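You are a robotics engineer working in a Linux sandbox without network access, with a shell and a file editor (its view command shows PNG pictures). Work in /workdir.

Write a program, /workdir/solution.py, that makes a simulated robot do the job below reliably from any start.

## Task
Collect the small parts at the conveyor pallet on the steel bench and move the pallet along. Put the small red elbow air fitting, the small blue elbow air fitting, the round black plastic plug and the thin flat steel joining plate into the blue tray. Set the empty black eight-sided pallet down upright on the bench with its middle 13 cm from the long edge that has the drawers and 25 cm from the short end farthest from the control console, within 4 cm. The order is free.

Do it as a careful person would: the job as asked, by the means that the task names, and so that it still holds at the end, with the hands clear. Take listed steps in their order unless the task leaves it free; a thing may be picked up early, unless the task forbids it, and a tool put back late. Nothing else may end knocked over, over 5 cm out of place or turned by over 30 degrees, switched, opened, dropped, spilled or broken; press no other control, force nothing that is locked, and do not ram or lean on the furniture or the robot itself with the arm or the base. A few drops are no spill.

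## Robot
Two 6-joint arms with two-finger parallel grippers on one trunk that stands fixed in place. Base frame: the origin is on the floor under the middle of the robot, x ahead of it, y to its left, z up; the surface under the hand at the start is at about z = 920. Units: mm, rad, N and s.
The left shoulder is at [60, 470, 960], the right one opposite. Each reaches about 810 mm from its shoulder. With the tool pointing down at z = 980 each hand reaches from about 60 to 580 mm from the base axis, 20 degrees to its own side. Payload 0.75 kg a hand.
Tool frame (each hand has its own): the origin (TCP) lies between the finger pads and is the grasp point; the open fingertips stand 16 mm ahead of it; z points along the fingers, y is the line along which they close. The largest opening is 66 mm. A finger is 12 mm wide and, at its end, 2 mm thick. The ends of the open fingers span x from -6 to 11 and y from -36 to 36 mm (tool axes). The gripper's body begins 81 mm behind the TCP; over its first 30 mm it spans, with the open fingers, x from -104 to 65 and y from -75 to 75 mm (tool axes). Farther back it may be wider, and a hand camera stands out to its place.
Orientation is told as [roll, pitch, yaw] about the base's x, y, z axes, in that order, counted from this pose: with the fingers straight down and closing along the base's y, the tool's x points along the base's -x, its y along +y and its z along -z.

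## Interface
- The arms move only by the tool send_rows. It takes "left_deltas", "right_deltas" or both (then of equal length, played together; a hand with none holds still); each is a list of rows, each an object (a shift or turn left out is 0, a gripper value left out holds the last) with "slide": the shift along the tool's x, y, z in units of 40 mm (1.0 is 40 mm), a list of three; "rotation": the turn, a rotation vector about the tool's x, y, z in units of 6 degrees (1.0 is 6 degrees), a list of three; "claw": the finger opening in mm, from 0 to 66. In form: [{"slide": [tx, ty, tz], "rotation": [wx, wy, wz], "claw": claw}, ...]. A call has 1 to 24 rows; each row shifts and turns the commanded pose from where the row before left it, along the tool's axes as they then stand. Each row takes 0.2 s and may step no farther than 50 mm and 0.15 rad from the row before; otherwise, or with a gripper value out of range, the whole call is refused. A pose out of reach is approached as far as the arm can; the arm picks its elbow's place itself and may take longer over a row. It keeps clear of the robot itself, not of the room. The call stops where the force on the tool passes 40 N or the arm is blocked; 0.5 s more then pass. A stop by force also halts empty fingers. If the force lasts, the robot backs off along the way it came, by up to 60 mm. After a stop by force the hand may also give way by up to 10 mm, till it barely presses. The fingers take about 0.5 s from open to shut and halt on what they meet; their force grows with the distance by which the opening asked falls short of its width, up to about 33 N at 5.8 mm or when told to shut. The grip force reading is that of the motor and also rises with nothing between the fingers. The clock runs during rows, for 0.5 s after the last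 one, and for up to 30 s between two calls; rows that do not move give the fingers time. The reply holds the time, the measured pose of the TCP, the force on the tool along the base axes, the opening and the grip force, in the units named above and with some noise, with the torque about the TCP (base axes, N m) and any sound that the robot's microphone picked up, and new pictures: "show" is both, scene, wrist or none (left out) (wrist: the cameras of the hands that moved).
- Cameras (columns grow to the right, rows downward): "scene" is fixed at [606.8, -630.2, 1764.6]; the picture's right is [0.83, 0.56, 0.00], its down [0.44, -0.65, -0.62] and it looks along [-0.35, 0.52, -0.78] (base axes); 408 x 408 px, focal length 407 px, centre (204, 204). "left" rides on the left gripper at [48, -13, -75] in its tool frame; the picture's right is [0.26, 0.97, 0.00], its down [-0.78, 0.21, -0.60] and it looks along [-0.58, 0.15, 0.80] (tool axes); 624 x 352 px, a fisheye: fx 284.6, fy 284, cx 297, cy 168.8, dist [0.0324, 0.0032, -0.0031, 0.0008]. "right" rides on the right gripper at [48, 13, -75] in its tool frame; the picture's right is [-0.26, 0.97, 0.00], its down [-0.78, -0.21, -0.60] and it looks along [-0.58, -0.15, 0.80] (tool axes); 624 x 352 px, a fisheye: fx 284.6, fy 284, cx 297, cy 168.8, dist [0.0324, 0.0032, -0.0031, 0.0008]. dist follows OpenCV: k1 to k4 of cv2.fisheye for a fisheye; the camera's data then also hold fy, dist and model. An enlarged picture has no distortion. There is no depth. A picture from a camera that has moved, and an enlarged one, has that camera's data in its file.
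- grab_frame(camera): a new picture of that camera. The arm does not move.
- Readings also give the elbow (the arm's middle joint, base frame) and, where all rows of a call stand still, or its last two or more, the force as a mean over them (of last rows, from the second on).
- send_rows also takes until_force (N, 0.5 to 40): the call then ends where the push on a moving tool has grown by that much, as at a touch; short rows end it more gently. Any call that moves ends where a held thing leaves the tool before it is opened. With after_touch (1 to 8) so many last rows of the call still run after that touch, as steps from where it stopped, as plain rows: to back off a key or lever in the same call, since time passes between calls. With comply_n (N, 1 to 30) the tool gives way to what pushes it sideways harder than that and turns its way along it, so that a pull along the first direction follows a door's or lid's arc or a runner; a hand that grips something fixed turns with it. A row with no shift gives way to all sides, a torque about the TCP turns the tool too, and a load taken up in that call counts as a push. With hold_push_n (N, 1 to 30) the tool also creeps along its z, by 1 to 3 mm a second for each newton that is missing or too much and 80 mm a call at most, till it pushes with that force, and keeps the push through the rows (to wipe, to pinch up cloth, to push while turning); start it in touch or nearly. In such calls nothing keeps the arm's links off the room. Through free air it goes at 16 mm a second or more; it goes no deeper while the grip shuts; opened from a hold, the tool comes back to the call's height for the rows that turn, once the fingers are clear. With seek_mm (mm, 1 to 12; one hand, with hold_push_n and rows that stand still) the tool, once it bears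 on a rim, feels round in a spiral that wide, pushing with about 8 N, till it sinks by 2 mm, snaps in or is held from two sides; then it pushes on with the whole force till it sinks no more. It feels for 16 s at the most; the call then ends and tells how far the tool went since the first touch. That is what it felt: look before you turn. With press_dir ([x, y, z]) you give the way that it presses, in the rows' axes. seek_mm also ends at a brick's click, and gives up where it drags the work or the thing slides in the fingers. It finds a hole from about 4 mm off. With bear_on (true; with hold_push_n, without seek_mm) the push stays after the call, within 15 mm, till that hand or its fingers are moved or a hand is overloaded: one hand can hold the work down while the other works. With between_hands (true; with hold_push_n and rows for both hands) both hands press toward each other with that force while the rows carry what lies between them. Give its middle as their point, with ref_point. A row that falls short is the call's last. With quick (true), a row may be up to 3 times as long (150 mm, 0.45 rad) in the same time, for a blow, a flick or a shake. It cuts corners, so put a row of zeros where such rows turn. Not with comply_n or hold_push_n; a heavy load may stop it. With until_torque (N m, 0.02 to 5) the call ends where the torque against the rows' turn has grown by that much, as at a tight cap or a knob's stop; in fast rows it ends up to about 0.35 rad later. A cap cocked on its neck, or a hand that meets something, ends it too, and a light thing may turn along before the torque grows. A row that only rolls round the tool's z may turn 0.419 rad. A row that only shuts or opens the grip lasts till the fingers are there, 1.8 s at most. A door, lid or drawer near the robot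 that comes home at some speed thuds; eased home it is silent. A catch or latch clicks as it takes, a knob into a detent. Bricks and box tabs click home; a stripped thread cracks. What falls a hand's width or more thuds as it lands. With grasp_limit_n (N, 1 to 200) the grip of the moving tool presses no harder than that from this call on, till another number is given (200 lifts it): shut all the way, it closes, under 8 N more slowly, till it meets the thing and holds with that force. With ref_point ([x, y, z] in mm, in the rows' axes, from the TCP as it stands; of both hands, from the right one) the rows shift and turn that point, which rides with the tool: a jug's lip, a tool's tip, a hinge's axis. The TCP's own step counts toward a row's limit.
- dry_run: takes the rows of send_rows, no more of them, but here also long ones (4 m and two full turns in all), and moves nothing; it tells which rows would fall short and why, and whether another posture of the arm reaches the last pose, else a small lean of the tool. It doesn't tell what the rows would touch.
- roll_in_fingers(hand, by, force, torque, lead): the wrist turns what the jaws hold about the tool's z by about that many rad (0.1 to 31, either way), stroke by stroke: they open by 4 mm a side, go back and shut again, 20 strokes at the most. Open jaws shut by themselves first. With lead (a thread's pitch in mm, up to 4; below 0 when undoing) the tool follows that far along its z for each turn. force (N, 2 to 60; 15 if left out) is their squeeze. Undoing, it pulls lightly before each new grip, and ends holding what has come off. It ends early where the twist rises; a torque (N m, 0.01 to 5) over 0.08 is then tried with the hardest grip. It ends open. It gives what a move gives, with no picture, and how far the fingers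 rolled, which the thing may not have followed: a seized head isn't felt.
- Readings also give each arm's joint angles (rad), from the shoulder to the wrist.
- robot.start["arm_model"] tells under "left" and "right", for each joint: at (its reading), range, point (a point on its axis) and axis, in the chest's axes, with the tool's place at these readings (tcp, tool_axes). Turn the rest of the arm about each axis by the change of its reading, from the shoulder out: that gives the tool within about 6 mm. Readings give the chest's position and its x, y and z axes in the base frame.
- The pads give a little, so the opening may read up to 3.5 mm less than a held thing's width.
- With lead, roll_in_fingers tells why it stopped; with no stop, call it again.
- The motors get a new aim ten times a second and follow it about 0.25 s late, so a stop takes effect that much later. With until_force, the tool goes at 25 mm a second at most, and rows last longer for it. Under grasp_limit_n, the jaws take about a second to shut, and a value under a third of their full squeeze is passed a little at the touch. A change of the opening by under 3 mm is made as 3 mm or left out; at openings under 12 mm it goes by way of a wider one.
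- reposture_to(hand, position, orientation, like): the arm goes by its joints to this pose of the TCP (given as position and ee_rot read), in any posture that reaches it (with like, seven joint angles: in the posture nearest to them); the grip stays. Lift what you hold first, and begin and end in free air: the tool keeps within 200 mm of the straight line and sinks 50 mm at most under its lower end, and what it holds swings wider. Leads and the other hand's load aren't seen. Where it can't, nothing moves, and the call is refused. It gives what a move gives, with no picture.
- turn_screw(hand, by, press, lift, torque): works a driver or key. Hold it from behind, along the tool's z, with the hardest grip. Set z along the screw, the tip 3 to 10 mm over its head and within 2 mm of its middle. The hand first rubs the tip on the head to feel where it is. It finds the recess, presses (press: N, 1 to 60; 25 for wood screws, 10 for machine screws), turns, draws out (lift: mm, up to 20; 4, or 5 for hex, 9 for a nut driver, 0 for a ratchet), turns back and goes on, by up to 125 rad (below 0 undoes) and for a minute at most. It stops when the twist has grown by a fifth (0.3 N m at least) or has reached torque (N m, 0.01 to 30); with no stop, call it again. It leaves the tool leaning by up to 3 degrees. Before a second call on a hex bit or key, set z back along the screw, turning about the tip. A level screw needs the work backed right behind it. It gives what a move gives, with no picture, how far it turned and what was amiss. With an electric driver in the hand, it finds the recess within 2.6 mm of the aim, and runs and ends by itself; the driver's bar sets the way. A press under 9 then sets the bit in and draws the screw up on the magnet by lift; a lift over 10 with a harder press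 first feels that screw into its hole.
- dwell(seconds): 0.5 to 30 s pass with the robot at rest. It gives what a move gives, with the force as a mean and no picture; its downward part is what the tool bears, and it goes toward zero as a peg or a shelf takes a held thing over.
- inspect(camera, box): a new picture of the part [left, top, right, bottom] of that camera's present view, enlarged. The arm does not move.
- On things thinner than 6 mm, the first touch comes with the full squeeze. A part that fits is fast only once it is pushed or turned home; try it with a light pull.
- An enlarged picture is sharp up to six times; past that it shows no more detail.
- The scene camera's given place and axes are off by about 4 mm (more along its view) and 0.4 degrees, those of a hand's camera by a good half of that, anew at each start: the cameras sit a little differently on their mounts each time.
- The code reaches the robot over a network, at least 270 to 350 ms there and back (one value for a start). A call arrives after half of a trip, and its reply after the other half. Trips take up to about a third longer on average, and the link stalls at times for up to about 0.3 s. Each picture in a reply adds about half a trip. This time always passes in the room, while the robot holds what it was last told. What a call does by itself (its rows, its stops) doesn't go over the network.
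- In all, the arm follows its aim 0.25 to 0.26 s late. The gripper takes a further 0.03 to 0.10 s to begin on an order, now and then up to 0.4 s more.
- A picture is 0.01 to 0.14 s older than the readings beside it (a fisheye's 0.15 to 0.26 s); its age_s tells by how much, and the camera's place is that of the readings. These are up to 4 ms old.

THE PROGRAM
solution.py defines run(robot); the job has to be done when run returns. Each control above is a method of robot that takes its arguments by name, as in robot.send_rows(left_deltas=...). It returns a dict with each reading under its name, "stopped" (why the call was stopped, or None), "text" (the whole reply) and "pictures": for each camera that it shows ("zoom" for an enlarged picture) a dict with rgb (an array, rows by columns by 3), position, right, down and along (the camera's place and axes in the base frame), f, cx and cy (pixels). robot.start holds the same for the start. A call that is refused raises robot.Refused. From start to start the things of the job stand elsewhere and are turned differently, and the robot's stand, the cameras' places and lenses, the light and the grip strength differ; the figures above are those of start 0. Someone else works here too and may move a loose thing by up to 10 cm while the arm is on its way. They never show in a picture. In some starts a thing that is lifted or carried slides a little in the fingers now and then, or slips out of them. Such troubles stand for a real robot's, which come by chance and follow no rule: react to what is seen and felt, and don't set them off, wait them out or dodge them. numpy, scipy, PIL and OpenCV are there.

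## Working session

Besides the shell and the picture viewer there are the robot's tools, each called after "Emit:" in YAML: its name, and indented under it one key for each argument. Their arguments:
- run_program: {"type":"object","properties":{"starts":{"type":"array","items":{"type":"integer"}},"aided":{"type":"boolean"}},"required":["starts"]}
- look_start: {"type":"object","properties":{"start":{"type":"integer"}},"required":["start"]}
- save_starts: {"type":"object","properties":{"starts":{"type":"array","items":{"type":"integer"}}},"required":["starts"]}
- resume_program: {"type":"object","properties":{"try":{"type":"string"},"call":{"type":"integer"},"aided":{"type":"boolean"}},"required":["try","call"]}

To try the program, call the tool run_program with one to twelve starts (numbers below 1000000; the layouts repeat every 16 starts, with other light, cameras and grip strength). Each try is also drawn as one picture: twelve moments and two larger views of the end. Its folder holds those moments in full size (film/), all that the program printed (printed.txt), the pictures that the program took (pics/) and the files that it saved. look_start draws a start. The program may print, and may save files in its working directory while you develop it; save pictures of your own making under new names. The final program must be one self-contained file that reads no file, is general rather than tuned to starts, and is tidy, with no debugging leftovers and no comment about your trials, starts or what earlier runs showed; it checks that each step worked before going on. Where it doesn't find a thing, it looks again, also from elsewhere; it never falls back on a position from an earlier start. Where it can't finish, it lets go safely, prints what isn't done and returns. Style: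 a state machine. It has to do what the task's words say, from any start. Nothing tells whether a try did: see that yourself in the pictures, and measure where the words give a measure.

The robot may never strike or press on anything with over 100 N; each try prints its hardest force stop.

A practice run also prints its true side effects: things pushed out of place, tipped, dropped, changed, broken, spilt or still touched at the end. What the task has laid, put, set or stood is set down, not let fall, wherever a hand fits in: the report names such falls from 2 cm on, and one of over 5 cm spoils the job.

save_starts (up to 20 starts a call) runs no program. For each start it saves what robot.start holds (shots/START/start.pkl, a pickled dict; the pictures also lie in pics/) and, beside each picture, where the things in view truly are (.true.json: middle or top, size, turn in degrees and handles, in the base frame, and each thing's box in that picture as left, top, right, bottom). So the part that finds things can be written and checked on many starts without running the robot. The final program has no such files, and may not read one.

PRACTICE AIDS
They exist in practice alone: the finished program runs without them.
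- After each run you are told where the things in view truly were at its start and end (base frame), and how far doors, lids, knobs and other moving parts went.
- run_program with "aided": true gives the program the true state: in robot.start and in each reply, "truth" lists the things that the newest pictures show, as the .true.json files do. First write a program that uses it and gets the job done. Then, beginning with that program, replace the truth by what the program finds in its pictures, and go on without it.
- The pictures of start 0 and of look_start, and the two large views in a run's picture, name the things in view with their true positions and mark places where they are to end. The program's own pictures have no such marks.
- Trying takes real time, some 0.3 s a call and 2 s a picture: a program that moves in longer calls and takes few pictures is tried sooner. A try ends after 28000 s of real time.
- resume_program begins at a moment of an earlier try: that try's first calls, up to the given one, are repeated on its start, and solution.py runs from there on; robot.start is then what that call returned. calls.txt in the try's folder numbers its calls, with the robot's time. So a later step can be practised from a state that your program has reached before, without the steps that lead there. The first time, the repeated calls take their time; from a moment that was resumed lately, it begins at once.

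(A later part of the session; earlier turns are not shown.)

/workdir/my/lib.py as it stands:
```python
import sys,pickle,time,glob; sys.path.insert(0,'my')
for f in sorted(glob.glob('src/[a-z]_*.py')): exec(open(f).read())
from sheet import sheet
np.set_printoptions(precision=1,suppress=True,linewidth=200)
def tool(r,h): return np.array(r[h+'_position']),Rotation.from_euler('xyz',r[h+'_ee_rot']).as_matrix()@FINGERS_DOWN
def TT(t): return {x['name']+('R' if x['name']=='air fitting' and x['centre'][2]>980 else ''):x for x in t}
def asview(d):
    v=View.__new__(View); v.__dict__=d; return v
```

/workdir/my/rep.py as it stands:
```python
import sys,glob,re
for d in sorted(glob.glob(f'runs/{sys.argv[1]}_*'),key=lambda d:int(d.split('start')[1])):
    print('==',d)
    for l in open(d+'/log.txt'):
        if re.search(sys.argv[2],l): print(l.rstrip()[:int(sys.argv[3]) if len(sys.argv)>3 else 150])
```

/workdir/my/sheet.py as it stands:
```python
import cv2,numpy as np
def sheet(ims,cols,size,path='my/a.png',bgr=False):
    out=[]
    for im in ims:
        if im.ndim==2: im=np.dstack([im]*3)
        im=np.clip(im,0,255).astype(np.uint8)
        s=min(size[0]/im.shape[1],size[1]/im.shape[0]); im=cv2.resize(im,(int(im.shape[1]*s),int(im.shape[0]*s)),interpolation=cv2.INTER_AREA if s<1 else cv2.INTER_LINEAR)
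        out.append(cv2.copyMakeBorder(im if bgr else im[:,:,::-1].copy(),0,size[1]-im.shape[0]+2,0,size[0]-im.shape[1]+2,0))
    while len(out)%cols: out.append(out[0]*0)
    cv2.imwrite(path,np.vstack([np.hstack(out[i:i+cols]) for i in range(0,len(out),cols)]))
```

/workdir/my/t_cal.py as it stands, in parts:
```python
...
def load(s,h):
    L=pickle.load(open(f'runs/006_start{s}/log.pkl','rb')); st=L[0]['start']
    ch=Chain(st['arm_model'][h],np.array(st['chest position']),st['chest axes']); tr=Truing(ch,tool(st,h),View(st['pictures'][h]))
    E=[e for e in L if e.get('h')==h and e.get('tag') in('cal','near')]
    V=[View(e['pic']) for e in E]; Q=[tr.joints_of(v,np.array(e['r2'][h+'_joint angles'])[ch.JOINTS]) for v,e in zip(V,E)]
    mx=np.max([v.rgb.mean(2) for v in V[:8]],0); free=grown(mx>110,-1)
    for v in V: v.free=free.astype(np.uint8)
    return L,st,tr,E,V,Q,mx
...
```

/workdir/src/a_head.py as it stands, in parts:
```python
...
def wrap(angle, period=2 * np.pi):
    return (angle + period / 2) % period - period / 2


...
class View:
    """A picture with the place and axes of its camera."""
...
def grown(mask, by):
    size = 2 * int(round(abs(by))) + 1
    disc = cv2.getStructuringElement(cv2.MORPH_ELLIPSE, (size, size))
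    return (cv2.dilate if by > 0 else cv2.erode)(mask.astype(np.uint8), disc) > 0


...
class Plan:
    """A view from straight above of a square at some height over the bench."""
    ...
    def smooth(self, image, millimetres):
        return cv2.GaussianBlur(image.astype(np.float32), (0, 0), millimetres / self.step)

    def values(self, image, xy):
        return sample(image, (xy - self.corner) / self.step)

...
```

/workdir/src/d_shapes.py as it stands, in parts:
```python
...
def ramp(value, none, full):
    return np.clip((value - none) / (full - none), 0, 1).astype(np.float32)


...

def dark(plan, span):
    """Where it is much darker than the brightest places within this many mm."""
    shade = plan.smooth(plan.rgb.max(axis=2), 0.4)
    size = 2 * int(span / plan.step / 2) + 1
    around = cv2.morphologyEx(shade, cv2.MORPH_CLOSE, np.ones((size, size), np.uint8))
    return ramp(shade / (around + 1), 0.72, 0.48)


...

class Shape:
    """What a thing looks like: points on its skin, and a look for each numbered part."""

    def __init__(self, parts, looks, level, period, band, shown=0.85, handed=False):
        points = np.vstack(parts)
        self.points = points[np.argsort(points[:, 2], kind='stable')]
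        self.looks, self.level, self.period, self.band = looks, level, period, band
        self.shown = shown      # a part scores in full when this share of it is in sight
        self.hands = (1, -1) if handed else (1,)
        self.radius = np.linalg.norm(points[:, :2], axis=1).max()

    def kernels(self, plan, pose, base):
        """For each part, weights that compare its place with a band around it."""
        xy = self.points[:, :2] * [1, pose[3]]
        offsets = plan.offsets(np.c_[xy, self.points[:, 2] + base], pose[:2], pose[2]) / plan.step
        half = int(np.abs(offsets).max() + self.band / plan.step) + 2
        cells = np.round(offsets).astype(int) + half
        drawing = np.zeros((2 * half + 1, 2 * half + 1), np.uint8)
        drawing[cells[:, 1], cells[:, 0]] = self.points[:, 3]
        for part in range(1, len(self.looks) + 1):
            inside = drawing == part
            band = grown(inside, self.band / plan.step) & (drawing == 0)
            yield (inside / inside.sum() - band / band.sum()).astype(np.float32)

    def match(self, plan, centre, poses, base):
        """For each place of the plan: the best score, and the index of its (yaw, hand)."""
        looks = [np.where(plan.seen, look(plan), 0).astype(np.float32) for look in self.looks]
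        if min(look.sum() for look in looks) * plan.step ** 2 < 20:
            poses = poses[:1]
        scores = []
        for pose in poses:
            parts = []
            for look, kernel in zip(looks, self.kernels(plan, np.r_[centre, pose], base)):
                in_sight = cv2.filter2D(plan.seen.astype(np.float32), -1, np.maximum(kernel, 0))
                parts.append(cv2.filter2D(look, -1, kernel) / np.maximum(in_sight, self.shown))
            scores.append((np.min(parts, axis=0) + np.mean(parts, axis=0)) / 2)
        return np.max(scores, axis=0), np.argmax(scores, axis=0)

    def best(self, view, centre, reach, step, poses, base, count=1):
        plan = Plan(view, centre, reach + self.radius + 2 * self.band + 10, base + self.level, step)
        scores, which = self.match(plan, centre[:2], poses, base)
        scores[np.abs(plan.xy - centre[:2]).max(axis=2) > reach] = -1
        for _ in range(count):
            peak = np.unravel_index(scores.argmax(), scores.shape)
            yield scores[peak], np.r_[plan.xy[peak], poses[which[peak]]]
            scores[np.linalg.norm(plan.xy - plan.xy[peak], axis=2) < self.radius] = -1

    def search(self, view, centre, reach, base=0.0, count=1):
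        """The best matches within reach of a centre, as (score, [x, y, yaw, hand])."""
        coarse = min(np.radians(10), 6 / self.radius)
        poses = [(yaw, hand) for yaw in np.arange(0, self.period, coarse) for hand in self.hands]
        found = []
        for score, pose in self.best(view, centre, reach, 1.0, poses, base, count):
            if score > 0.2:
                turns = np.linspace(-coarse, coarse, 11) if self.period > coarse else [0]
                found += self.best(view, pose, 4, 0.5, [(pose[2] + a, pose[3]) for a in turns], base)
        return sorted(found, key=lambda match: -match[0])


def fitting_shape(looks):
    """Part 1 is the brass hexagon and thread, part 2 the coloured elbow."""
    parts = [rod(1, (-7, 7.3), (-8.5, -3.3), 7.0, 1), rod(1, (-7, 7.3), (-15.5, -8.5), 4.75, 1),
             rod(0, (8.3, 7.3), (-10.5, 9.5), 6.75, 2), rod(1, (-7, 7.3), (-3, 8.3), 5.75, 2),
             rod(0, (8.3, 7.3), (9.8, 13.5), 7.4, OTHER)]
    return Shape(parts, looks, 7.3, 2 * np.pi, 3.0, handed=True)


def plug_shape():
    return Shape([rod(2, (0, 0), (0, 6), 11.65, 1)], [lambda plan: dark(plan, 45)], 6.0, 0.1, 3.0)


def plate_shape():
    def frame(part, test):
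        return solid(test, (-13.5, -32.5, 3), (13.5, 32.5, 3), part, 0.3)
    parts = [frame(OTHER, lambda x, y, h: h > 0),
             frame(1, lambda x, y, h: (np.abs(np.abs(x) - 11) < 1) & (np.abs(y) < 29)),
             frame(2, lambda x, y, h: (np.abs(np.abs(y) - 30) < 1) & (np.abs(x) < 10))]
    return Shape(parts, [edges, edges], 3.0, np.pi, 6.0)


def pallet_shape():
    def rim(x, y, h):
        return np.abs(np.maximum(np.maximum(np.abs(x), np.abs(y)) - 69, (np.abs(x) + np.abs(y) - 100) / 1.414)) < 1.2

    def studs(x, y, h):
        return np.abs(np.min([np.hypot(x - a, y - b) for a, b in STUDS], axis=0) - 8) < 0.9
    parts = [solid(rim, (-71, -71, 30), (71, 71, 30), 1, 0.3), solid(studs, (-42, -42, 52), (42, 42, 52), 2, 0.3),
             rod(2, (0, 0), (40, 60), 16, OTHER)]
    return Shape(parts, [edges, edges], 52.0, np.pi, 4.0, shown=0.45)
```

```bash
cd /workdir; python my/rep.py 008 'glide|plan_way' 140 | grep -v '^$' | cut -d' ' -f3- | head -48; grep -v nudge runs/008_start1/log.txt | awk '/matches the red/{f=1} f' | cut -c1-150 | head -75
```

```text
plan_way [30, 30, 30, 30, 30, 30, 30, 38, 38, 38, 30]
glide [ 0.1 -1.4  0.3] w 22.5 z [32, 37, 34, 30, 29, 29, 29, 38, 38, 39, 30, 30]
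plan_way [30, 30, 30, 30, 30, 38, 38, 38, 38]
glide [-0.7 -0.4 -0.1] w 21.9 z [26, 35, 40, 30, 30, 38, 38, 39, 37]
plan_way [29, 29, 29, 29, 38, 38, 38, 29, 29, 29, 29]
glide [ 0.3 -1.1  0.8] w 25.3 z [26, 26, 30, 30, 37, 39, 40, 40, 37, 30, 30]
plan_way [82, 83, 83, 73, 52, 46, 47, 41]
glide [ 0.3  4.8 -1.5] w 26.0 z [89, 84, 83, 76, 51, 43, 45, 39]
plan_way [58, 58, 58, 58, 58, 58, 58]
glide [ 0.9 -3.3  0.2] w 32.9 z [61, 46, 50, 56, 62, 59, 59, 60, 58]

plan_way [30, 30, 30, 30, 38, 38, 38, 30]
glide [ 0.  -2.6 -0.6] w 22.5 z [30, 40, 32, 31, 38, 37, 37, 31, 29]
plan_way [38, 38, 38, 38, 30, 30, 30, 30, 30]
glide [-0.5 -1.1 -0.7] w 61.0 z [37, 37, 37, 37, 37, 36, 33, 30, 29]
plan_way [29, 29, 29, 30, 38, 38, 38, 30]
glide [-0.3 -0.4 -0.3] w 25.3 z [24, 29, 43, 35, 31, 38, 39, 38, 30]
plan_way [82, 82, 82, 71, 49, 42, 42, 45, 46, 42]
glide [-2.6  3.5 -1.1] w 29.9 z [86, 81, 82, 71, 53, 37, 41, 40, 45, 44, 41, 38]
plan_way [58, 58, 58, 58, 58]
glide [-0.9 -2.4 -0.1] w 32.9 z [56, 47, 51, 58, 58, 59, 59, 58]

plan_way [30, 30, 30, 38, 38, 38]
glide [-0.4 -2.8 -1.1] w 22.6 z [28, 44, 33, 38, 38, 37, 28]
plan_way [30, 30, 30, 38, 38, 38, 38, 38, 38]
glide [ 0.2 -2.2  0.1] w 22.0 z [24, 28, 41, 38, 39, 38, 38, 38, 38, 38, 38]
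plan_way [32, 40, 40, 40, 40, 32]
glide [ 1.  -0.9  2.2] w 24.9 z [25, 28, 38, 42, 44, 49, 47, 34]
plan_way [81, 82, 82, 70, 48, 40, 40, 34]
glide [-1.   3.6  0.3] w 29.9 z [87, 89, 86, 73, 50, 35, 36, 37, 42, 34]
plan_way [59, 59, 59, 59, 59, 59, 59]
glide [ 0.7 -1.   1.5] w 32.8 z [60, 46, 50, 59, 65, 62, 60, 59, 61]

plan_way [30, 30, 30, 30, 30, 38, 38, 38, 38, 30]
glide [ 0.3 -1.5  0.2] w 22.5 z [31, 39, 32, 30, 30, 38, 38, 38, 37, 30]
plan_way [30, 30, 30, 30, 38, 38, 38, 38]
glide [ 0.7 -0.3  0.8] w 21.8 z [22, 28, 31, 35, 37, 44, 39, 38, 37, 38]
plan_way [31, 31, 31, 31, 31, 31, 31, 39, 39, 39, 31, 31, 31, 31]
glide [ 2.4 -1.  -0.5] w 25.3 z [27, 30, 36, 33, 32, 32, 32, 33, 42, 45, 40, 32, 31, 31, 31, 31]
plan_way [83, 83, 82, 70, 49, 41, 41, 33]
glide [-1.2  1.3  0.6] w 29.8 z [83, 94, 85, 71, 49, 42, 41, 33, 34]
plan_way [60, 60, 60, 60, 60, 60, 60]
glide [ 0.1 -1.7  1.2] w 33.0 z [58, 46, 50, 57, 67, 64, 64, 63, 62, 61]
[222 345s] matches the red fitting [0.27]
[222 345s] spot the red fitting none at [402.4 178.4]
[225 352s] matches the pallet []
[225 352s] matches the red fitting [0.45]
[225 352s] spot the red fitting none at [402.4 178.4]
[228 361s] matches the pallet []
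[228 361s] matches the red fitting [0.5]
[228 361s] spot the red fitting none at [402.4 178.4]
[240 370s] scan {'the red fitting': [[402.0, 178.0]]}
[243 388s] matches the pallet [0.12]
[243 388s] matches the red fitting []
[243 388s] spot the red fitting none at [402.4 178.4]
[246 394s] matches the pallet []
[246 394s] matches the red fitting []
[246 394s] spot the red fitting none at [340. 225.]
[249 401s] matches the pallet [0.16]
[249 401s] matches the red fitting []
[249 401s] spot the red fitting none at [470. 225.]
[252 407s] matches the pallet []
[252 407s] matches the red fitting []
[252 407s] spot the red fitting none at [340.  90.]
[255 414s] matches the pallet [0.39]
[255 414s] matches the red fitting [0.77]
[255 414s] spot the red fitting [439.4 129.9 174.    1. ] base 64 err [ 3.4 -2.1]
[258 427s] matches the pallet [0.37]
[258 427s] matches the red fitting [0.61]
[258 427s] spot the red fitting [438.7 129.2 176.    1. ] base 64 err [ 2.7 -2.8]
[258 427s] search -> aim
[258 427s] choose [446.3 128.9 987.9] yaw -0.07 lean 0.3 roll 0.0 w 30.5 strain 0.1
[259 436s] settle [-2.2  1.1 -0. ] rot [ 0.8 -0.5 -0.2]
[261 437s] matches the pallet [0.25]
[261 437s] matches the red fitting [0.81]
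[261 437s] spot the red fitting [436.1 129.1 172.    1. ] base 64 err [ 0.1 -2.9]
[261 437s] aim -> grip
[262 443s] fingers 48 -> 48.1 at [ 443.7  130.  1015.6]
[266 447s] settle [ 0.6 -0.5 14.1] rot [ 0.6  0.5 -0.1]
[270 452s] lower [-0.8  0.6 -1.8] z 66.1 rot [-0.1  0.   0. ] f [14.3, -17.3, 5.8]
[271 453s] fingers 0 -> 29.9 at [443.1 129.2 986.2]
[271 453s] grip -> carry
[271 453s] choose [ 458.4 -107.7  933.1] yaw -0.97 lean 0.75 roll 0.0 w 30.5 strain 1.1
[271 453s] plan_way [82, 82, 82, 71, 49, 42, 42, 45, 46, 42]
[283 469s] glide [-2.6  3.5 -1.1] w 29.9 z [86, 81, 82, 71, 53, 37, 41, 40, 45, 44, 41, 38]
[286 470s] track_tray [ 490.5 -165.9  175.7]
[286 470s] carry -> release
[288 474s] settle [ 0.1 -1.3 29.4] rot [ 0.1 -0.1 -0.1]
[293 479s] lower [ 2.3 -0.2  4.4] z 15.4 rot [-0.6 -0.5  0.3] f [2.1, -2.6, 4.0]
[294 481s] fingers 48 -> 48.1 at [ 459.8 -107.5  935. ]
[296 484s] fingers 66 -> 66.0 at [ 447.2  -88.8 1004.5]
[296 484s] release -> search
[302 501s] matches the pallet []
[302 501s] matches the red fitting [0.8]
[302 501s] spot the red fitting [ 455.7 -102.1  132.     1. ] base 0.0 err [ 3.7 -1.1]
[304 505s] track_tray [ 490.7 -162.6  176.2]
[304 505s] search -> choose
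[308 518s] matches the pallet [0.38]
[308 518s] spot the pallet [438.3 126.8 173.7   1. ] base 0.0 err [ 4.3 -3.2]
[308 518s] search -> aim
[308 518s] choose [438.5 126.4 964.5] yaw -0.90 lean 0.1 roll 0.0 w 34.0 strain 0.2
[309 522s] settle [-2.  -1.3  0.9] rot [ 1.2 -0.5 -0.2]
[311 524s] matches the pallet [0.27]
[311 524s] spot the pallet none at [438.3 126.8]
[311 524s] aim RAISED Trouble('the pallet is no longer there')
[312 526s] fingers 66 -> 66.0 at [436.6 125.5 995.7]
[314 529s] fingers 66 -> 66.0 at [ 435.2  125.3 1040. ]
[314 529s] recover -> choose
[317 532s] matches the pallet [0.37]
[317 532s] spot the pallet [437.6 127.1 173.7   1. ] base 0.0 err [ 3.6 -2.9]
[317 532s] search -> aim
[317 532s] choose [437.9 126.8 964.5] yaw -0.90 lean 0.1 roll 0.0 w 34.0 strain 0.2
[318 536s] settle [-1.9 -0.6  0.5] rot [ 0.8 -0.3 -0.2]
[320 538s] matches the pallet [0.27]
[320 538s] spot the pallet [435.5 128.5 173.7   1. ] base 0.0 err [ 1.5 -1.5]
[320 538s] aim -> grip
[321 541s] fingers 42 -> 42.1 at [436.4 126.3 994.9]
[325 545s] settle [ 0.6 -0.1 15. ] rot [0.5 0.5 0. ]
```

```bash
cd /workdir; grep -E 'fit \[|scan|choose \[' runs/008_start1/log.txt | head -7| cut -c1-330;  awk -F'[][ ]' '($2>=321 && $2<=338)||($2>=215&&$2<=222)' runs/008_start1/log.txt | cut -c1-130
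cat > my/vw.py <<'E'
exec(open('my/lib.py').read())
def views(d,name=None,ns=None):
    for v in pickle.load(open(f'{d}/views.pkl','rb')):
        if name and name not in v['name']: continue
        if ns and v['n'] not in ns: continue
        w=View({**v['lens'],'rgb':cv2.imdecode(v['lens']['rgb'],1)}); w.position,w.axes=v['position'],v['axes']
        w.free=np.unpackbits(v['free'])[:w.free.size].reshape(w.free.shape); w.meta=v; yield w
if __name__=='__main__' and len(sys.argv)>2:
    V={v.meta['n']:v for v in views(sys.argv[1],None,[int(x) for x in sys.argv[2:]])}
    sheet([v.rgb*(0.6+0.4*v.free[...,None]) for v in V.values()],min(5,len(V)),(330,330))
E
python my/vw.py runs/008_start1 222 225 228 261 311
```

```text
[33 54s] fit [ 488.4 -157.3  175.2] [1.0, 0.94, 1.0, 0.98, 0.98, 0.94, 0.87, 1.0] [ 12.1  14.9  -7.  -33.   -7.7  52.7  -5.3   0.6   7.7  -1.6  -0.3   2.3  -5.1  -1.5   0.6   3.3]
[65 108s] fit [ 489.6 -160.   175.3] [0.98, 0.66, 0.98, 1.0, 1.0, 0.99, 1.0, 1.0] [ -9.8  12.1  13.2  30.6 -42.2   9.1  -7.2   0.6   8.3   1.4  -1.2  -1.5  -0.6  -2.6  -0.3   6.1]
[84 126s] scan {'the plastic plug': [[405.0, -404.0], [346.0, -269.0]], 'the joining plate': [[492.0, -312.0], [357.0, -43.0], [388.0, -515.0]], 'the blue fitting': [[456.0, -401.0]], 'the red fitting': [[402.0, 178.0]], 'the pallet': [[437.0, 118.0]]}
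[87 165s] choose [ 402.4 -400.6  918.5] yaw 0.23 lean 0.0 roll 0.0 w 23.3 strain 0.0
[106 188s] choose [ 423.9 -194.   923. ] yaw 0.65 lean 0.0 roll 0.0 w 23.3 strain 0.0
[137 227s] choose [ 487.2 -308.3  917. ] yaw 1.70 lean 0.0 roll 0.0 w 60.0 strain 0.2
[151 246s] choose [ 386.3 -114.8  923. ] yaw 0.83 lean 0.0 roll 0.0 w 60.0 strain 0.0
[216 329s] matches the blue fitting [0.8, 0.25]
[216 329s] spot the blue fitting [ 495.2 -211.1   76.     1. ] base 0.0 err [-12.8   9.9]
[218 333s] track_tray [ 491.2 -162.4  176.2]
[218 333s] search -> choose
[222 345s] matches the pallet [0.11]
[222 345s] matches the red fitting [0.27]
[222 345s] spot the red fitting none at [402.4 178.4]
[321 541s] fingers 42 -> 42.1 at [436.4 126.3 994.9]
[322 542s] nudge    [-0.5  1.4 -0. ] -> [436.  127.2 989.6] f [10.1, -9.3, 7.5]
[323 543s] nudge    [-0.1  0.8 -0. ] -> [436.1 127.3 988.9] f [10.1, -11.2, 8.0]
[324 544s] nudge    [-0.2  0.7 -0. ] -> [436.  127.3 982.9] f [15.6, -14.7, 7.3]
[325 545s] nudge    [-0.2  0.7 -0. ] -> [436.4 128.  979.5] f [18.3, -17.5, 6.9]
[325 545s] settle [ 0.6 -0.1 15. ] rot [0.5 0.5 0. ]
[326 546s] nudge    [-0.3  0.1 -9. ] -> [435.4 129.2 970.5] f [17.9, -17.8, 6.0]
[327 547s] nudge    [ 0.2 -0.5 -3.6] -> [436.3 128.5 970.8] f [16.3, -15.9, 8.6]
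[328 548s] nudge    [-0.3 -0.2 -3.8] -> [436.3 128.5 970.8] f [12.4, -12.3, 8.1]
[329 549s] nudge    [-0.2 -0.1 -3.8] -> [436.3 128.4 970.9] f [0.5, -0.4, 1.8]
[330 550s] nudge    [-0.2 -0.1 -3.8] -> [436.3 128.4 970.9] f [-2.2, 1.1, 3.1]
[330 550s] lower [0.5 0.3 6.4] z 50.9 rot [-0.5 -0.6 -0. ] f [-2.2, 1.1, 3.1]
[330 550s] grip RAISED Trouble('the fingers came down on something beside the pallet')
[331 552s] fingers 42 -> 41.9 at [436.3 128.4 970.9]
[333 556s] fingers 66 -> 66.0 at [ 435.2  128.6 1039.1]
[333 556s] recover -> choose
[336 559s] matches the pallet [0.37]
[336 559s] spot the pallet [438.1 127.3 173.7   1. ] base 0.0 err [ 4.1 -2.7]
[336 559s] search -> aim
[336 559s] choose [438.4 127.  964.5] yaw -0.90 lean 0.1 roll 0.0 w 34.0 strain 0.2
[337 563s] settle [-1.6 -0.8  0.2] rot [ 0.8 -0.6 -0.4]
```

View /workdir/my/a.png

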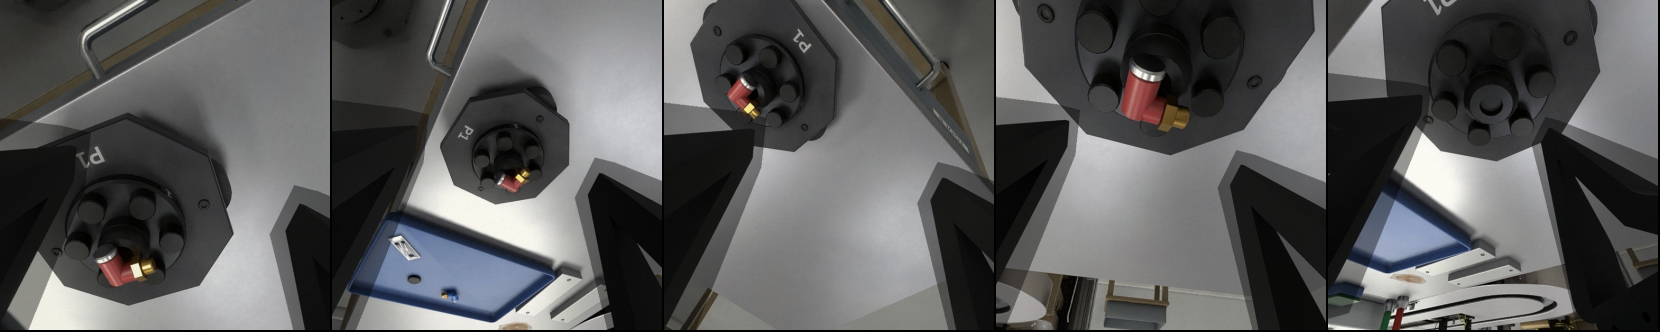

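```bash
cd /workdir; grep -v nudge runs/008_start1/log.txt | awk -F'[][ ]' '($2>=106 && $2<=218)' | grep -E 'track|spot|lower|fingers 0|choose \[' | cut -c1-140; grep -v nudge runs/008_start1/log.txt | awk -F'[][ ]' '($2>=338 && $2<=385)' | grep -E 'spot|lower|fingers 0|settle' | cut -c1-140; python my/rep.py 008 'spot the (pallet|red).*err' | cut -d' ' -f3-| grep -v 'base 0.0 err.*xx' | head -40
```

```text
[106 188s] fingers 0 -> 22.5 at [ 402.1 -400.7  918.2]
[106 188s] choose [ 423.9 -194.   923. ] yaw 0.65 lean 0.0 roll 0.0 w 23.3 strain 0.0
[117 203s] track_tray [ 482.  -155.5  175.4]
[124 211s] lower [0.7 1.1 0.9] z 1.9 rot [ 0.3 -0.4 -0.1] f [9.4, 6.6, 19.6]
[130 218s] spot the plastic plug [ 429.1 -196.3    0.     1. ] base 0.0 err [ 3.1 -1.3]
[132 221s] track_tray [ 492.  -161.8  175.1]
[135 225s] spot the joining plate [ 487.2 -308.3   97.7    1. ] base 0.0 err [ 0.2 -2.3]
[137 227s] track_tray [ 489.2 -161.   175.9]
[137 227s] choose [ 487.2 -308.3  917. ] yaw 1.70 lean 0.0 roll 0.0 w 60.0 strain 0.2
[140 232s] spot the joining plate [ 490.8 -308.7   99.6    1. ] base 0.0 err [ 3.8 -2.7]
[150 244s] lower [0.6 0.5 1.8] z -1.2 rot [ 0.3 -0.5  0.1] f [11.4, 5.7, 20.6]
[151 246s] fingers 0 -> 61.0 at [ 490.6 -308.5  918.3]
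[151 246s] choose [ 386.3 -114.8  923. ] yaw 0.83 lean 0.0 roll 0.0 w 60.0 strain 0.0
[163 261s] track_tray [ 488.7 -165.2  176.1]
[170 270s] lower [0.9 0.7 1.1] z 2.1 rot [ 0.3 -0.4  0.2] f [8.7, 10.3, 18.9]
[176 277s] spot the joining plate [ 387.5 -114.1   46.9    1. ] base 0.0 err [ 2.5 -2.1]
[178 279s] track_tray [ 493.7 -161.5  175.8]
[181 284s] spot the blue fitting [ 455.2 -397.8  286.     1. ] base 0.0 err [ 2.2 -2.8]
[181 284s] choose [ 462.6 -396.2  922.5] yaw 0.28 lean 0.0 roll 0.0 w 26.0 strain 0.0
[184 290s] spot the blue fitting [ 455.6 -397.4  286.     1. ] base 0.0 err [ 2.6 -2.4]
[192 299s] lower [ 0.1  1.  -2. ] z 0.5 rot [-0.1 -0.1 -0.1] f [2.3, 0.8, 6.5]
[193 301s] fingers 0 -> 25.3 at [ 462.3 -394.5  919.6]
[193 301s] choose [ 517.6 -218.8  923.9] yaw 0.51 lean 0.1 roll 0.0 w 26.0 strain 0.1
[204 314s] track_tray [ 490.1 -161.1  175.8]
[210 321s] lower [1.3 0.9 3.1] z 5.0 rot [ 0.5 -0.4  0. ] f [14.0, 7.3, 18.6]
[216 329s] spot the blue fitting [ 495.2 -211.1   76.     1. ] base 0.0 err [-12.8   9.9]
[218 333s] track_tray [ 491.2 -162.4  176.2]
[339 564s] spot the pallet none at [438.1 127.3]
[345 573s] spot the pallet [437.5 127.7 173.7   1. ] base 0.0 err [ 3.5 -2.3]
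[346 577s] settle [-1.4 -1.6  1.7] rot [ 1.  -0.6 -0.1]
[348 578s] spot the pallet none at [437.5 127.7]
[354 587s] spot the pallet [437.4 127.6 173.7   1. ] base 0.0 err [ 3.4 -2.4]
[355 591s] settle [-2.2 -0.8  0.9] rot [ 0.8 -0.6 -0.2]
[357 593s] spot the pallet [436.3 129.  173.7   1. ] base 0.0 err [ 2.3 -1. ]
[360 598s] settle [-0.  -0.4 28. ] rot [ 0.5  0.2 -0.1]
[365 604s] lower [1.5 0.1 0.2] z 44.6 rot [-0.2 -0.4  0.2] f [6.6, -4.6, 3.6]
[366 605s] fingers 0 -> 32.9 at [437.1 129.5 964.6]
[375 616s] settle [-0.4 -0.9 14.3] rot [0.8 0.8 0. ]
[380 622s] lower [-0.7  1.3  1.9] z 44.6 rot [-0.3 -0.3  0. ] f [15.3, -8.2, -1.6]

spot the red fitting [362.7 105.7 208.    1. ] base 64 err [-7.3  3.7]
spot the red fitting [361.6 106.6 208.    1. ] base 64 err [-8.4  4.6]
spot the red fitting [352.2 -84.8 202.    1. ] base 0.0 err [1.2 2.2]
spot the pallet [363.8 102.8  26.9   1. ] base 0.0 err [-6.2  3.8]
spot the pallet [362.1 104.6  26.9   1. ] base 0.0 err [-7.9  5.6]
spot the pallet [426.6 251.6  26.    1. ] base 0.0 err [-7.4  4.6]
spot the red fitting [352.5 -84.9 204.    1. ] base 0.0 err [1.5 2.1]
spot the pallet [426.5 251.4  26.    1. ] base 0.0 err [-7.5  4.4]

spot the red fitting [439.4 129.9 174.    1. ] base 64 err [ 3.4 -2.1]
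spot the red fitting [438.7 129.2 176.    1. ] base 64 err [ 2.7 -2.8]
spot the red fitting [436.1 129.1 172.    1. ] base 64 err [ 0.1 -2.9]
spot the red fitting [ 455.7 -102.1  132.     1. ] base 0.0 err [ 3.7 -1.1]
spot the pallet [438.3 126.8 173.7   1. ] base 0.0 err [ 4.3 -3.2]
spot the pallet [437.6 127.1 173.7   1. ] base 0.0 err [ 3.6 -2.9]
spot the pallet [435.5 128.5 173.7   1. ] base 0.0 err [ 1.5 -1.5]
spot the pallet [438.1 127.3 173.7   1. ] base 0.0 err [ 4.1 -2.7]
spot the pallet [437.5 127.7 173.7   1. ] base 0.0 err [ 3.5 -2.3]
spot the pallet [437.4 127.6 173.7   1. ] base 0.0 err [ 3.4 -2.4]
spot the pallet [436.3 129.  173.7   1. ] base 0.0 err [ 2.3 -1. ]
spot the pallet [486.9 242.8 173.7   1. ] base 0.0 err [ 3.9 -3.2]
spot the red fitting [ 456.1 -101.7  132.     1. ] base 0.0 err [ 4.1 -0.7]
spot the pallet [487.3 242.6 173.7   1. ] base 0.0 err [ 4.3 -3.4]

spot the red fitting [461.2 138.2 328.    1. ] base 64 err [-2.8 -3.8]
spot the red fitting [461.1 138.1 328.    1. ] base 64 err [-2.9 -3.9]
spot the red fitting [415.2 -40.2 308.    1. ] base 0.0 err [-1.8 -3.2]
spot the pallet [464.8 138.8 146.8   1. ] base 0.0 err [-2.2 -4.2]
spot the pallet [464.1 139.1 146.8   1. ] base 0.0 err [-2.9 -3.9]
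spot the pallet [481.7 293.4 146.8   1. ] base 0.0 err [-1.3 -3.6]
spot the red fitting [415.1 -40.3 306.    1. ] base 0.0 err [-1.9 -3.3]
spot the pallet [481.1 293.3 146.8   1. ] base 0.0 err [-1.9 -3.7]

spot the red fitting [504.7  87.2 302.    1. ] base 64 err [-2.3  1.2]
spot the red fitting [504.1  88.1 300.    1. ] base 64 err [-2.9  2.1]
spot the red fitting [ 434.7 -102.4  304.     1. ] base 0.0 err [-0.3  2.6]
spot the pallet [507.3  86.3 119.1   1. ] base 0.0 err [-2.7  0.3]
spot the pallet [507.1  86.6 119.1   1. ] base 0.0 err [-2.9  0.6]
spot the pallet [426.8 246.9 119.1   1. ] base 0.0 err [-1.2 -1.1]
```

```bash
cd /workdir; python - <<'E'
s=open('src/d_shapes.py').read()
i=s.index('class Shape:'); j=s.index('def fitting_shape')
s=s[:i]+'''class Shape:
    """What a thing looks like: points on its skin, and a look and a level for each numbered part."""

    def __init__(self, parts, looks, period, band, shown=0.85, handed=False):
        points = np.vstack(parts)
        self.points = points[np.argsort(points[:, 2], kind='stable')]
        self.looks, self.period, self.band = looks, period, band
        self.shown = shown      # a part scores in full when this share of it is in sight
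        self.hands = (1, -1) if handed else (1,)
        self.level = max(level for _, level in looks)
        self.radius = np.linalg.norm(points[:, :2], axis=1).max()

    def kernel(self, plan, part, pose, base):
        """Weights that compare a part's place with a band around it."""
        xy = self.points[:, :2] * [1, pose[3]]
        offsets = plan.offsets(np.c_[xy, self.points[:, 2] + base], pose[:2], pose[2]) / plan.step
        half = int(np.abs(offsets).max() + self.band / plan.step) + 2
        cells = np.round(offsets).astype(int) + half
        drawing = np.zeros((2 * half + 1, 2 * half + 1), np.uint8)
        drawing[cells[:, 1], cells[:, 0]] = self.points[:, 3]
        inside = drawing == part
        band = grown(inside, self.band / plan.step) & (drawing == 0)
        return (inside / max(inside.sum(), 1) - band / band.sum()).astype(np.float32)

    def best(self, view, centre, reach, step, poses, base, count=1):
        """The best places within reach of a centre for any of the poses (yaw, hand), with scores."""
        parts = []
        for part, (look, level) in enumerate(self.looks, 1):
            plan = Plan(view, centre, reach + self.radius + 2 * self.band + 10, base + level, step)
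            seen = plan.seen.astype(np.float32)
            image = look(plan).astype(np.float32) * seen
            if image.sum() * step ** 2 < 20:
                return
            kernels = [self.kernel(plan, part, np.r_[centre[:2], pose], base) for pose in poses]
            parts.append([cv2.filter2D(image, -1, kernel)
                          / np.maximum(cv2.filter2D(seen, -1, np.maximum(kernel, 0)), self.shown) for kernel in kernels])
        scores = (np.min(parts, axis=0) + np.mean(parts, axis=0)) / 2
        which, scores = scores.argmax(axis=0), scores.max(axis=0)
        scores[np.abs(plan.xy - centre[:2]).max(axis=2) > reach] = -1
        for _ in range(count):
            peak = np.unravel_index(scores.argmax(), scores.shape)
            yield scores[peak], np.r_[plan.xy[peak], poses[which[peak]]]
            scores[np.linalg.norm(plan.xy - plan.xy[peak], axis=2) < self.radius] = -1

    def search(self, view, centre, reach, base=0.0, count=1):
        """The best matches within reach of a centre, as (score, [x, y, yaw, hand])."""
        coarse = min(np.radians(10), 6 / self.radius)
        poses = [(yaw, hand) for yaw in np.arange(0, self.period, coarse) for hand in self.hands]
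        found = []
        for score, pose in self.best(view, centre, reach, 1.0, poses, base, count):
            if score > 0.1:
                turns = np.linspace(-coarse, coarse, 11) if self.period > coarse else [0]
                found += self.best(view, pose, 4, 0.5, [(pose[2] + a, pose[3]) for a in turns], base)
        return sorted(found, key=lambda match: -match[0])


'''+s[j:]
s=s.replace("return Shape(parts, looks, 7.3, 2","return Shape(parts, [(look, 7.3) for look in looks], 2")
s=s.replace("[lambda plan: dark(plan, 45)], 6.0, 0.1","[(dark, 6.0)], 0.1").replace("[edges, edges], 3.0,","[(edges, 3.0)] * 2,").replace("[edges, edges], 52.0,","[(creases, 30.0), (creases, 52.0)],")
s=s.replace('''def dark(plan, span):
    """Where it is much darker than the brightest places within this many mm."""''','''def dark(plan):
    """Small patches that are much darker than their surroundings."""''').replace("int(span / plan.step / 2)","int(22 / plan.step)")
s=s.replace('''class Shape:''','''def creases(plan):
    """Sharp steps in brightness, faint ones too, as on a black thing."""
    slope = np.hypot(*np.gradient(plan.smooth(np.log(plan.rgb.mean(axis=2) + 5), 0.7))) / plan.step
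    return ramp(slope / (plan.smooth(slope, 2.0) + 0.01), 0.7, 1.4)


class Shape:''')
open('src/d_shapes.py','w').write(s)
E
cat > my/t_pal.py <<'E'
exec(open('my/vw.py').read().split("if __name__")[0])
P={'007_start0':[((366,114),-158+180),((435,247),22)],'008_start0':[((370,99),26),((434,247),25)],'008_start1':[((434,130),174),((483,246),174)],'008_start8':[((510,86),119),((428,248),118)],'008_start6':[((467,143),147),((483,297),147)]}
D=[]
for d,ps in P.items():
    seen=set()
    for v in views('runs/'+d,'pallet'):
        c=v.meta['centre'][:2]; xy,yaw=min(ps,key=lambda p:np.hypot(*(c-p[0])))
        if np.abs(c-xy).max()>v.meta['reach'] or v.meta['n'] in seen: continue
        seen.add(v.meta['n']); D.append((d[-7:],v,np.array(xy,float),np.radians(yaw)))
def test(sh,verbose=True):
    out=[]
    for d,v,xy,yaw in D:
        r=sh.search(v,v.meta['centre'],v.meta['reach'],0,1)
        if not r: out.append((0,0)); verbose and print(d,v.meta['n'],'none'); continue
        sc,p=r[0]
        w=max(x[0] for k in (90,45,-45) for x in sh.best(v,p,8,0.5,[(p[2]+np.radians(k),1)],0))
        hs=np.arange(-8,9,2.); q=[next(sh.best(v,p,6,0.5,[(p[2],1)],h))[0] for h in hs]
        out.append((sc,w))
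        if verbose: print(d,v.meta['n'],'cam %.0f'%(v.position[2]-920),'%.2f wrong %.2f'%(sc,w),p[:2]-xy,'%.0f'%np.degrees(wrap(p[2]-yaw,np.pi)),'h',hs[np.argmax(q)],'%.2f'%max(q),end=' | ' if len(out)%2 else '\n')
    o=np.array(out); print('\nmin %.2f med %.2f wrong max %.2f'%(o[:,0].min(),np.median(o[:,0]),o[:,1].max()))
if __name__=='__main__': test(pallet_shape())
E
time python my/t_pal.py
```

```text
_start0 227 cam 282 0.46 wrong 0.20 [-6.3  2.7] 0 h -2.0 0.50 | _start0 230 cam 186 0.37 wrong 0.20 [-7.4  4.1] 1 h -2.0 0.46
_start0 266 cam 274 0.46 wrong 0.18 [-5.7  2.8] 0 h -2.0 0.50 | _start0 269 cam 170 0.41 wrong 0.20 [-8.4  3.1] 0 h -2.0 0.50
_start0 294 cam 271 0.49 wrong 0.23 [-6.2  5.1] 1 h -2.0 0.51 | _start0 332 cam 282 0.49 wrong 0.24 [-6.3  5. ] 1 h -2.0 0.52
_start0 218 cam 284 0.44 wrong 0.19 [-6.3  3.7] 1 h -4.0 0.52 | _start0 222 cam 186 0.37 wrong 0.20 [-7.9  4.6] 1 h -4.0 0.50
_start0 263 cam 275 0.43 wrong 0.17 [-5.7  3.8] 1 h -4.0 0.51 | _start0 266 cam 169 0.32 wrong 0.18 [-7.9  6.1] 1 h -4.0 0.52
_start0 295 cam 273 0.47 wrong 0.23 [-7.4  4.6] 1 h -2.0 0.50 | _start0 320 cam 283 0.46 wrong 0.21 [-7.5  4.4] 1 h -2.0 0.51
_start1 222 cam 237 0.29 wrong 0.14 [ 2.7 -2.3] -0 h -6.0 0.47 | _start1 225 cam 301 0.30 wrong 0.16 [ 4.2 -2.3] 1 h -6.0 0.46
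_start1 228 cam 316 0.29 wrong 0.13 [ 3.7 -4.8] 1 h -6.0 0.47 | _start1 243 cam 236 0.28 wrong 0.13 [ 2.7 -1.8] 1 h -6.0 0.47
_start1 246 cam 302 0.27 wrong 0.12 [ 3.4 -2.1] -0 h -6.0 0.46 | _start1 249 cam 287 0.32 wrong 0.18 [ -44.1 -118.6] 1 h -4.0 0.39
_start1 252 cam 283 0.30 wrong 0.15 [ 3.9 -3.6] 1 h -6.0 0.43 | _start1 255 cam 271 0.37 wrong 0.17 [ 4.9 -3.1] -0 h -4.0 0.50
_start1 258 cam 281 0.34 wrong 0.14 [ 4.2 -3.8] -0 h -4.0 0.49 | _start1 261 cam 173 0.24 wrong 0.19 [ 1.6 -3.9] -0 h -4.0 0.47
_start1 308 cam 261 0.33 wrong 0.14 [ 3.8 -3.2] -0 h -6.0 0.51 | _start1 311 cam 164 0.24 wrong 0.19 [ 2.6 -0.4] 1 h -4.0 0.48
_start1 317 cam 253 0.33 wrong 0.14 [ 3.6 -2.4] 1 h -6.0 0.52 | _start1 320 cam 164 0.23 wrong 0.20 [ 1.5 -1.5] 1 h -4.0 0.48
_start1 336 cam 253 0.32 wrong 0.14 [ 3.6 -2.7] 1 h -4.0 0.50 | _start1 339 cam 163 0.24 wrong 0.19 [ 2.  -1.3] 1 h -4.0 0.48
_start1 345 cam 252 0.30 wrong 0.15 [ 3.5 -1.8] 1 h -6.0 0.52 | _start1 348 cam 164 0.24 wrong 0.19 [ 1.9 -1.4] 1 h -4.0 0.49
_start1 354 cam 253 0.31 wrong 0.14 [ 3.4 -1.9] 1 h -6.0 0.52 | _start1 357 cam 164 0.25 wrong 0.19 [ 2.8 -0.5] 1 h -4.0 0.49
_start1 386 cam 261 0.29 wrong 0.12 [ 4.4 -3.7] -1 h -4.0 0.48 | _start1 412 cam 273 0.33 wrong 0.12 [ 4.3 -3.9] -1 h -4.0 0.47
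_start8 224 cam 258 0.39 wrong 0.18 [-1.3  0.2] 0 h -4.0 0.50 | _start8 227 cam 159 0.34 wrong 0.13 [-2.4  0.6] 0 h -2.0 0.43
_start8 269 cam 240 0.31 wrong 0.14 [-2.7  0.8] 0 h -4.0 0.53 | _start8 272 cam 149 0.37 wrong 0.16 [-2.9  0.6] 0 h -2.0 0.51
_start8 309 cam 285 0.44 wrong 0.20 [-0.7 -1.1] 0 h -4.0 0.52 | _start8 334 cam 285 0.44 wrong 0.19 [-1.3 -0.7] 1 h -4.0 0.52
_start6 214 cam 271 0.47 wrong 0.18 [-2.3 -4.3] -0 h -2.0 0.48 | _start6 217 cam 181 0.47 wrong 0.20 [-2.4 -4.4] -0 h 0.0 0.46
_start6 268 cam 266 0.51 wrong 0.18 [-2.2 -4.2] -0 h -2.0 0.51 | _start6 271 cam 163 0.55 wrong 0.25 [-2.9 -3.9] -0 h 0.0 0.56
_start6 303 cam 263 0.51 wrong 0.23 [-1.3 -3.6] -0 h 0.0 0.50 | _start6 329 cam 275 0.49 wrong 0.22 [-1.4 -3.7] -0 h -2.0 0.50

min 0.23 med 0.34 wrong max 0.25
real	1m54.454s
user	1m53.453s
sys	0m3.141s
```

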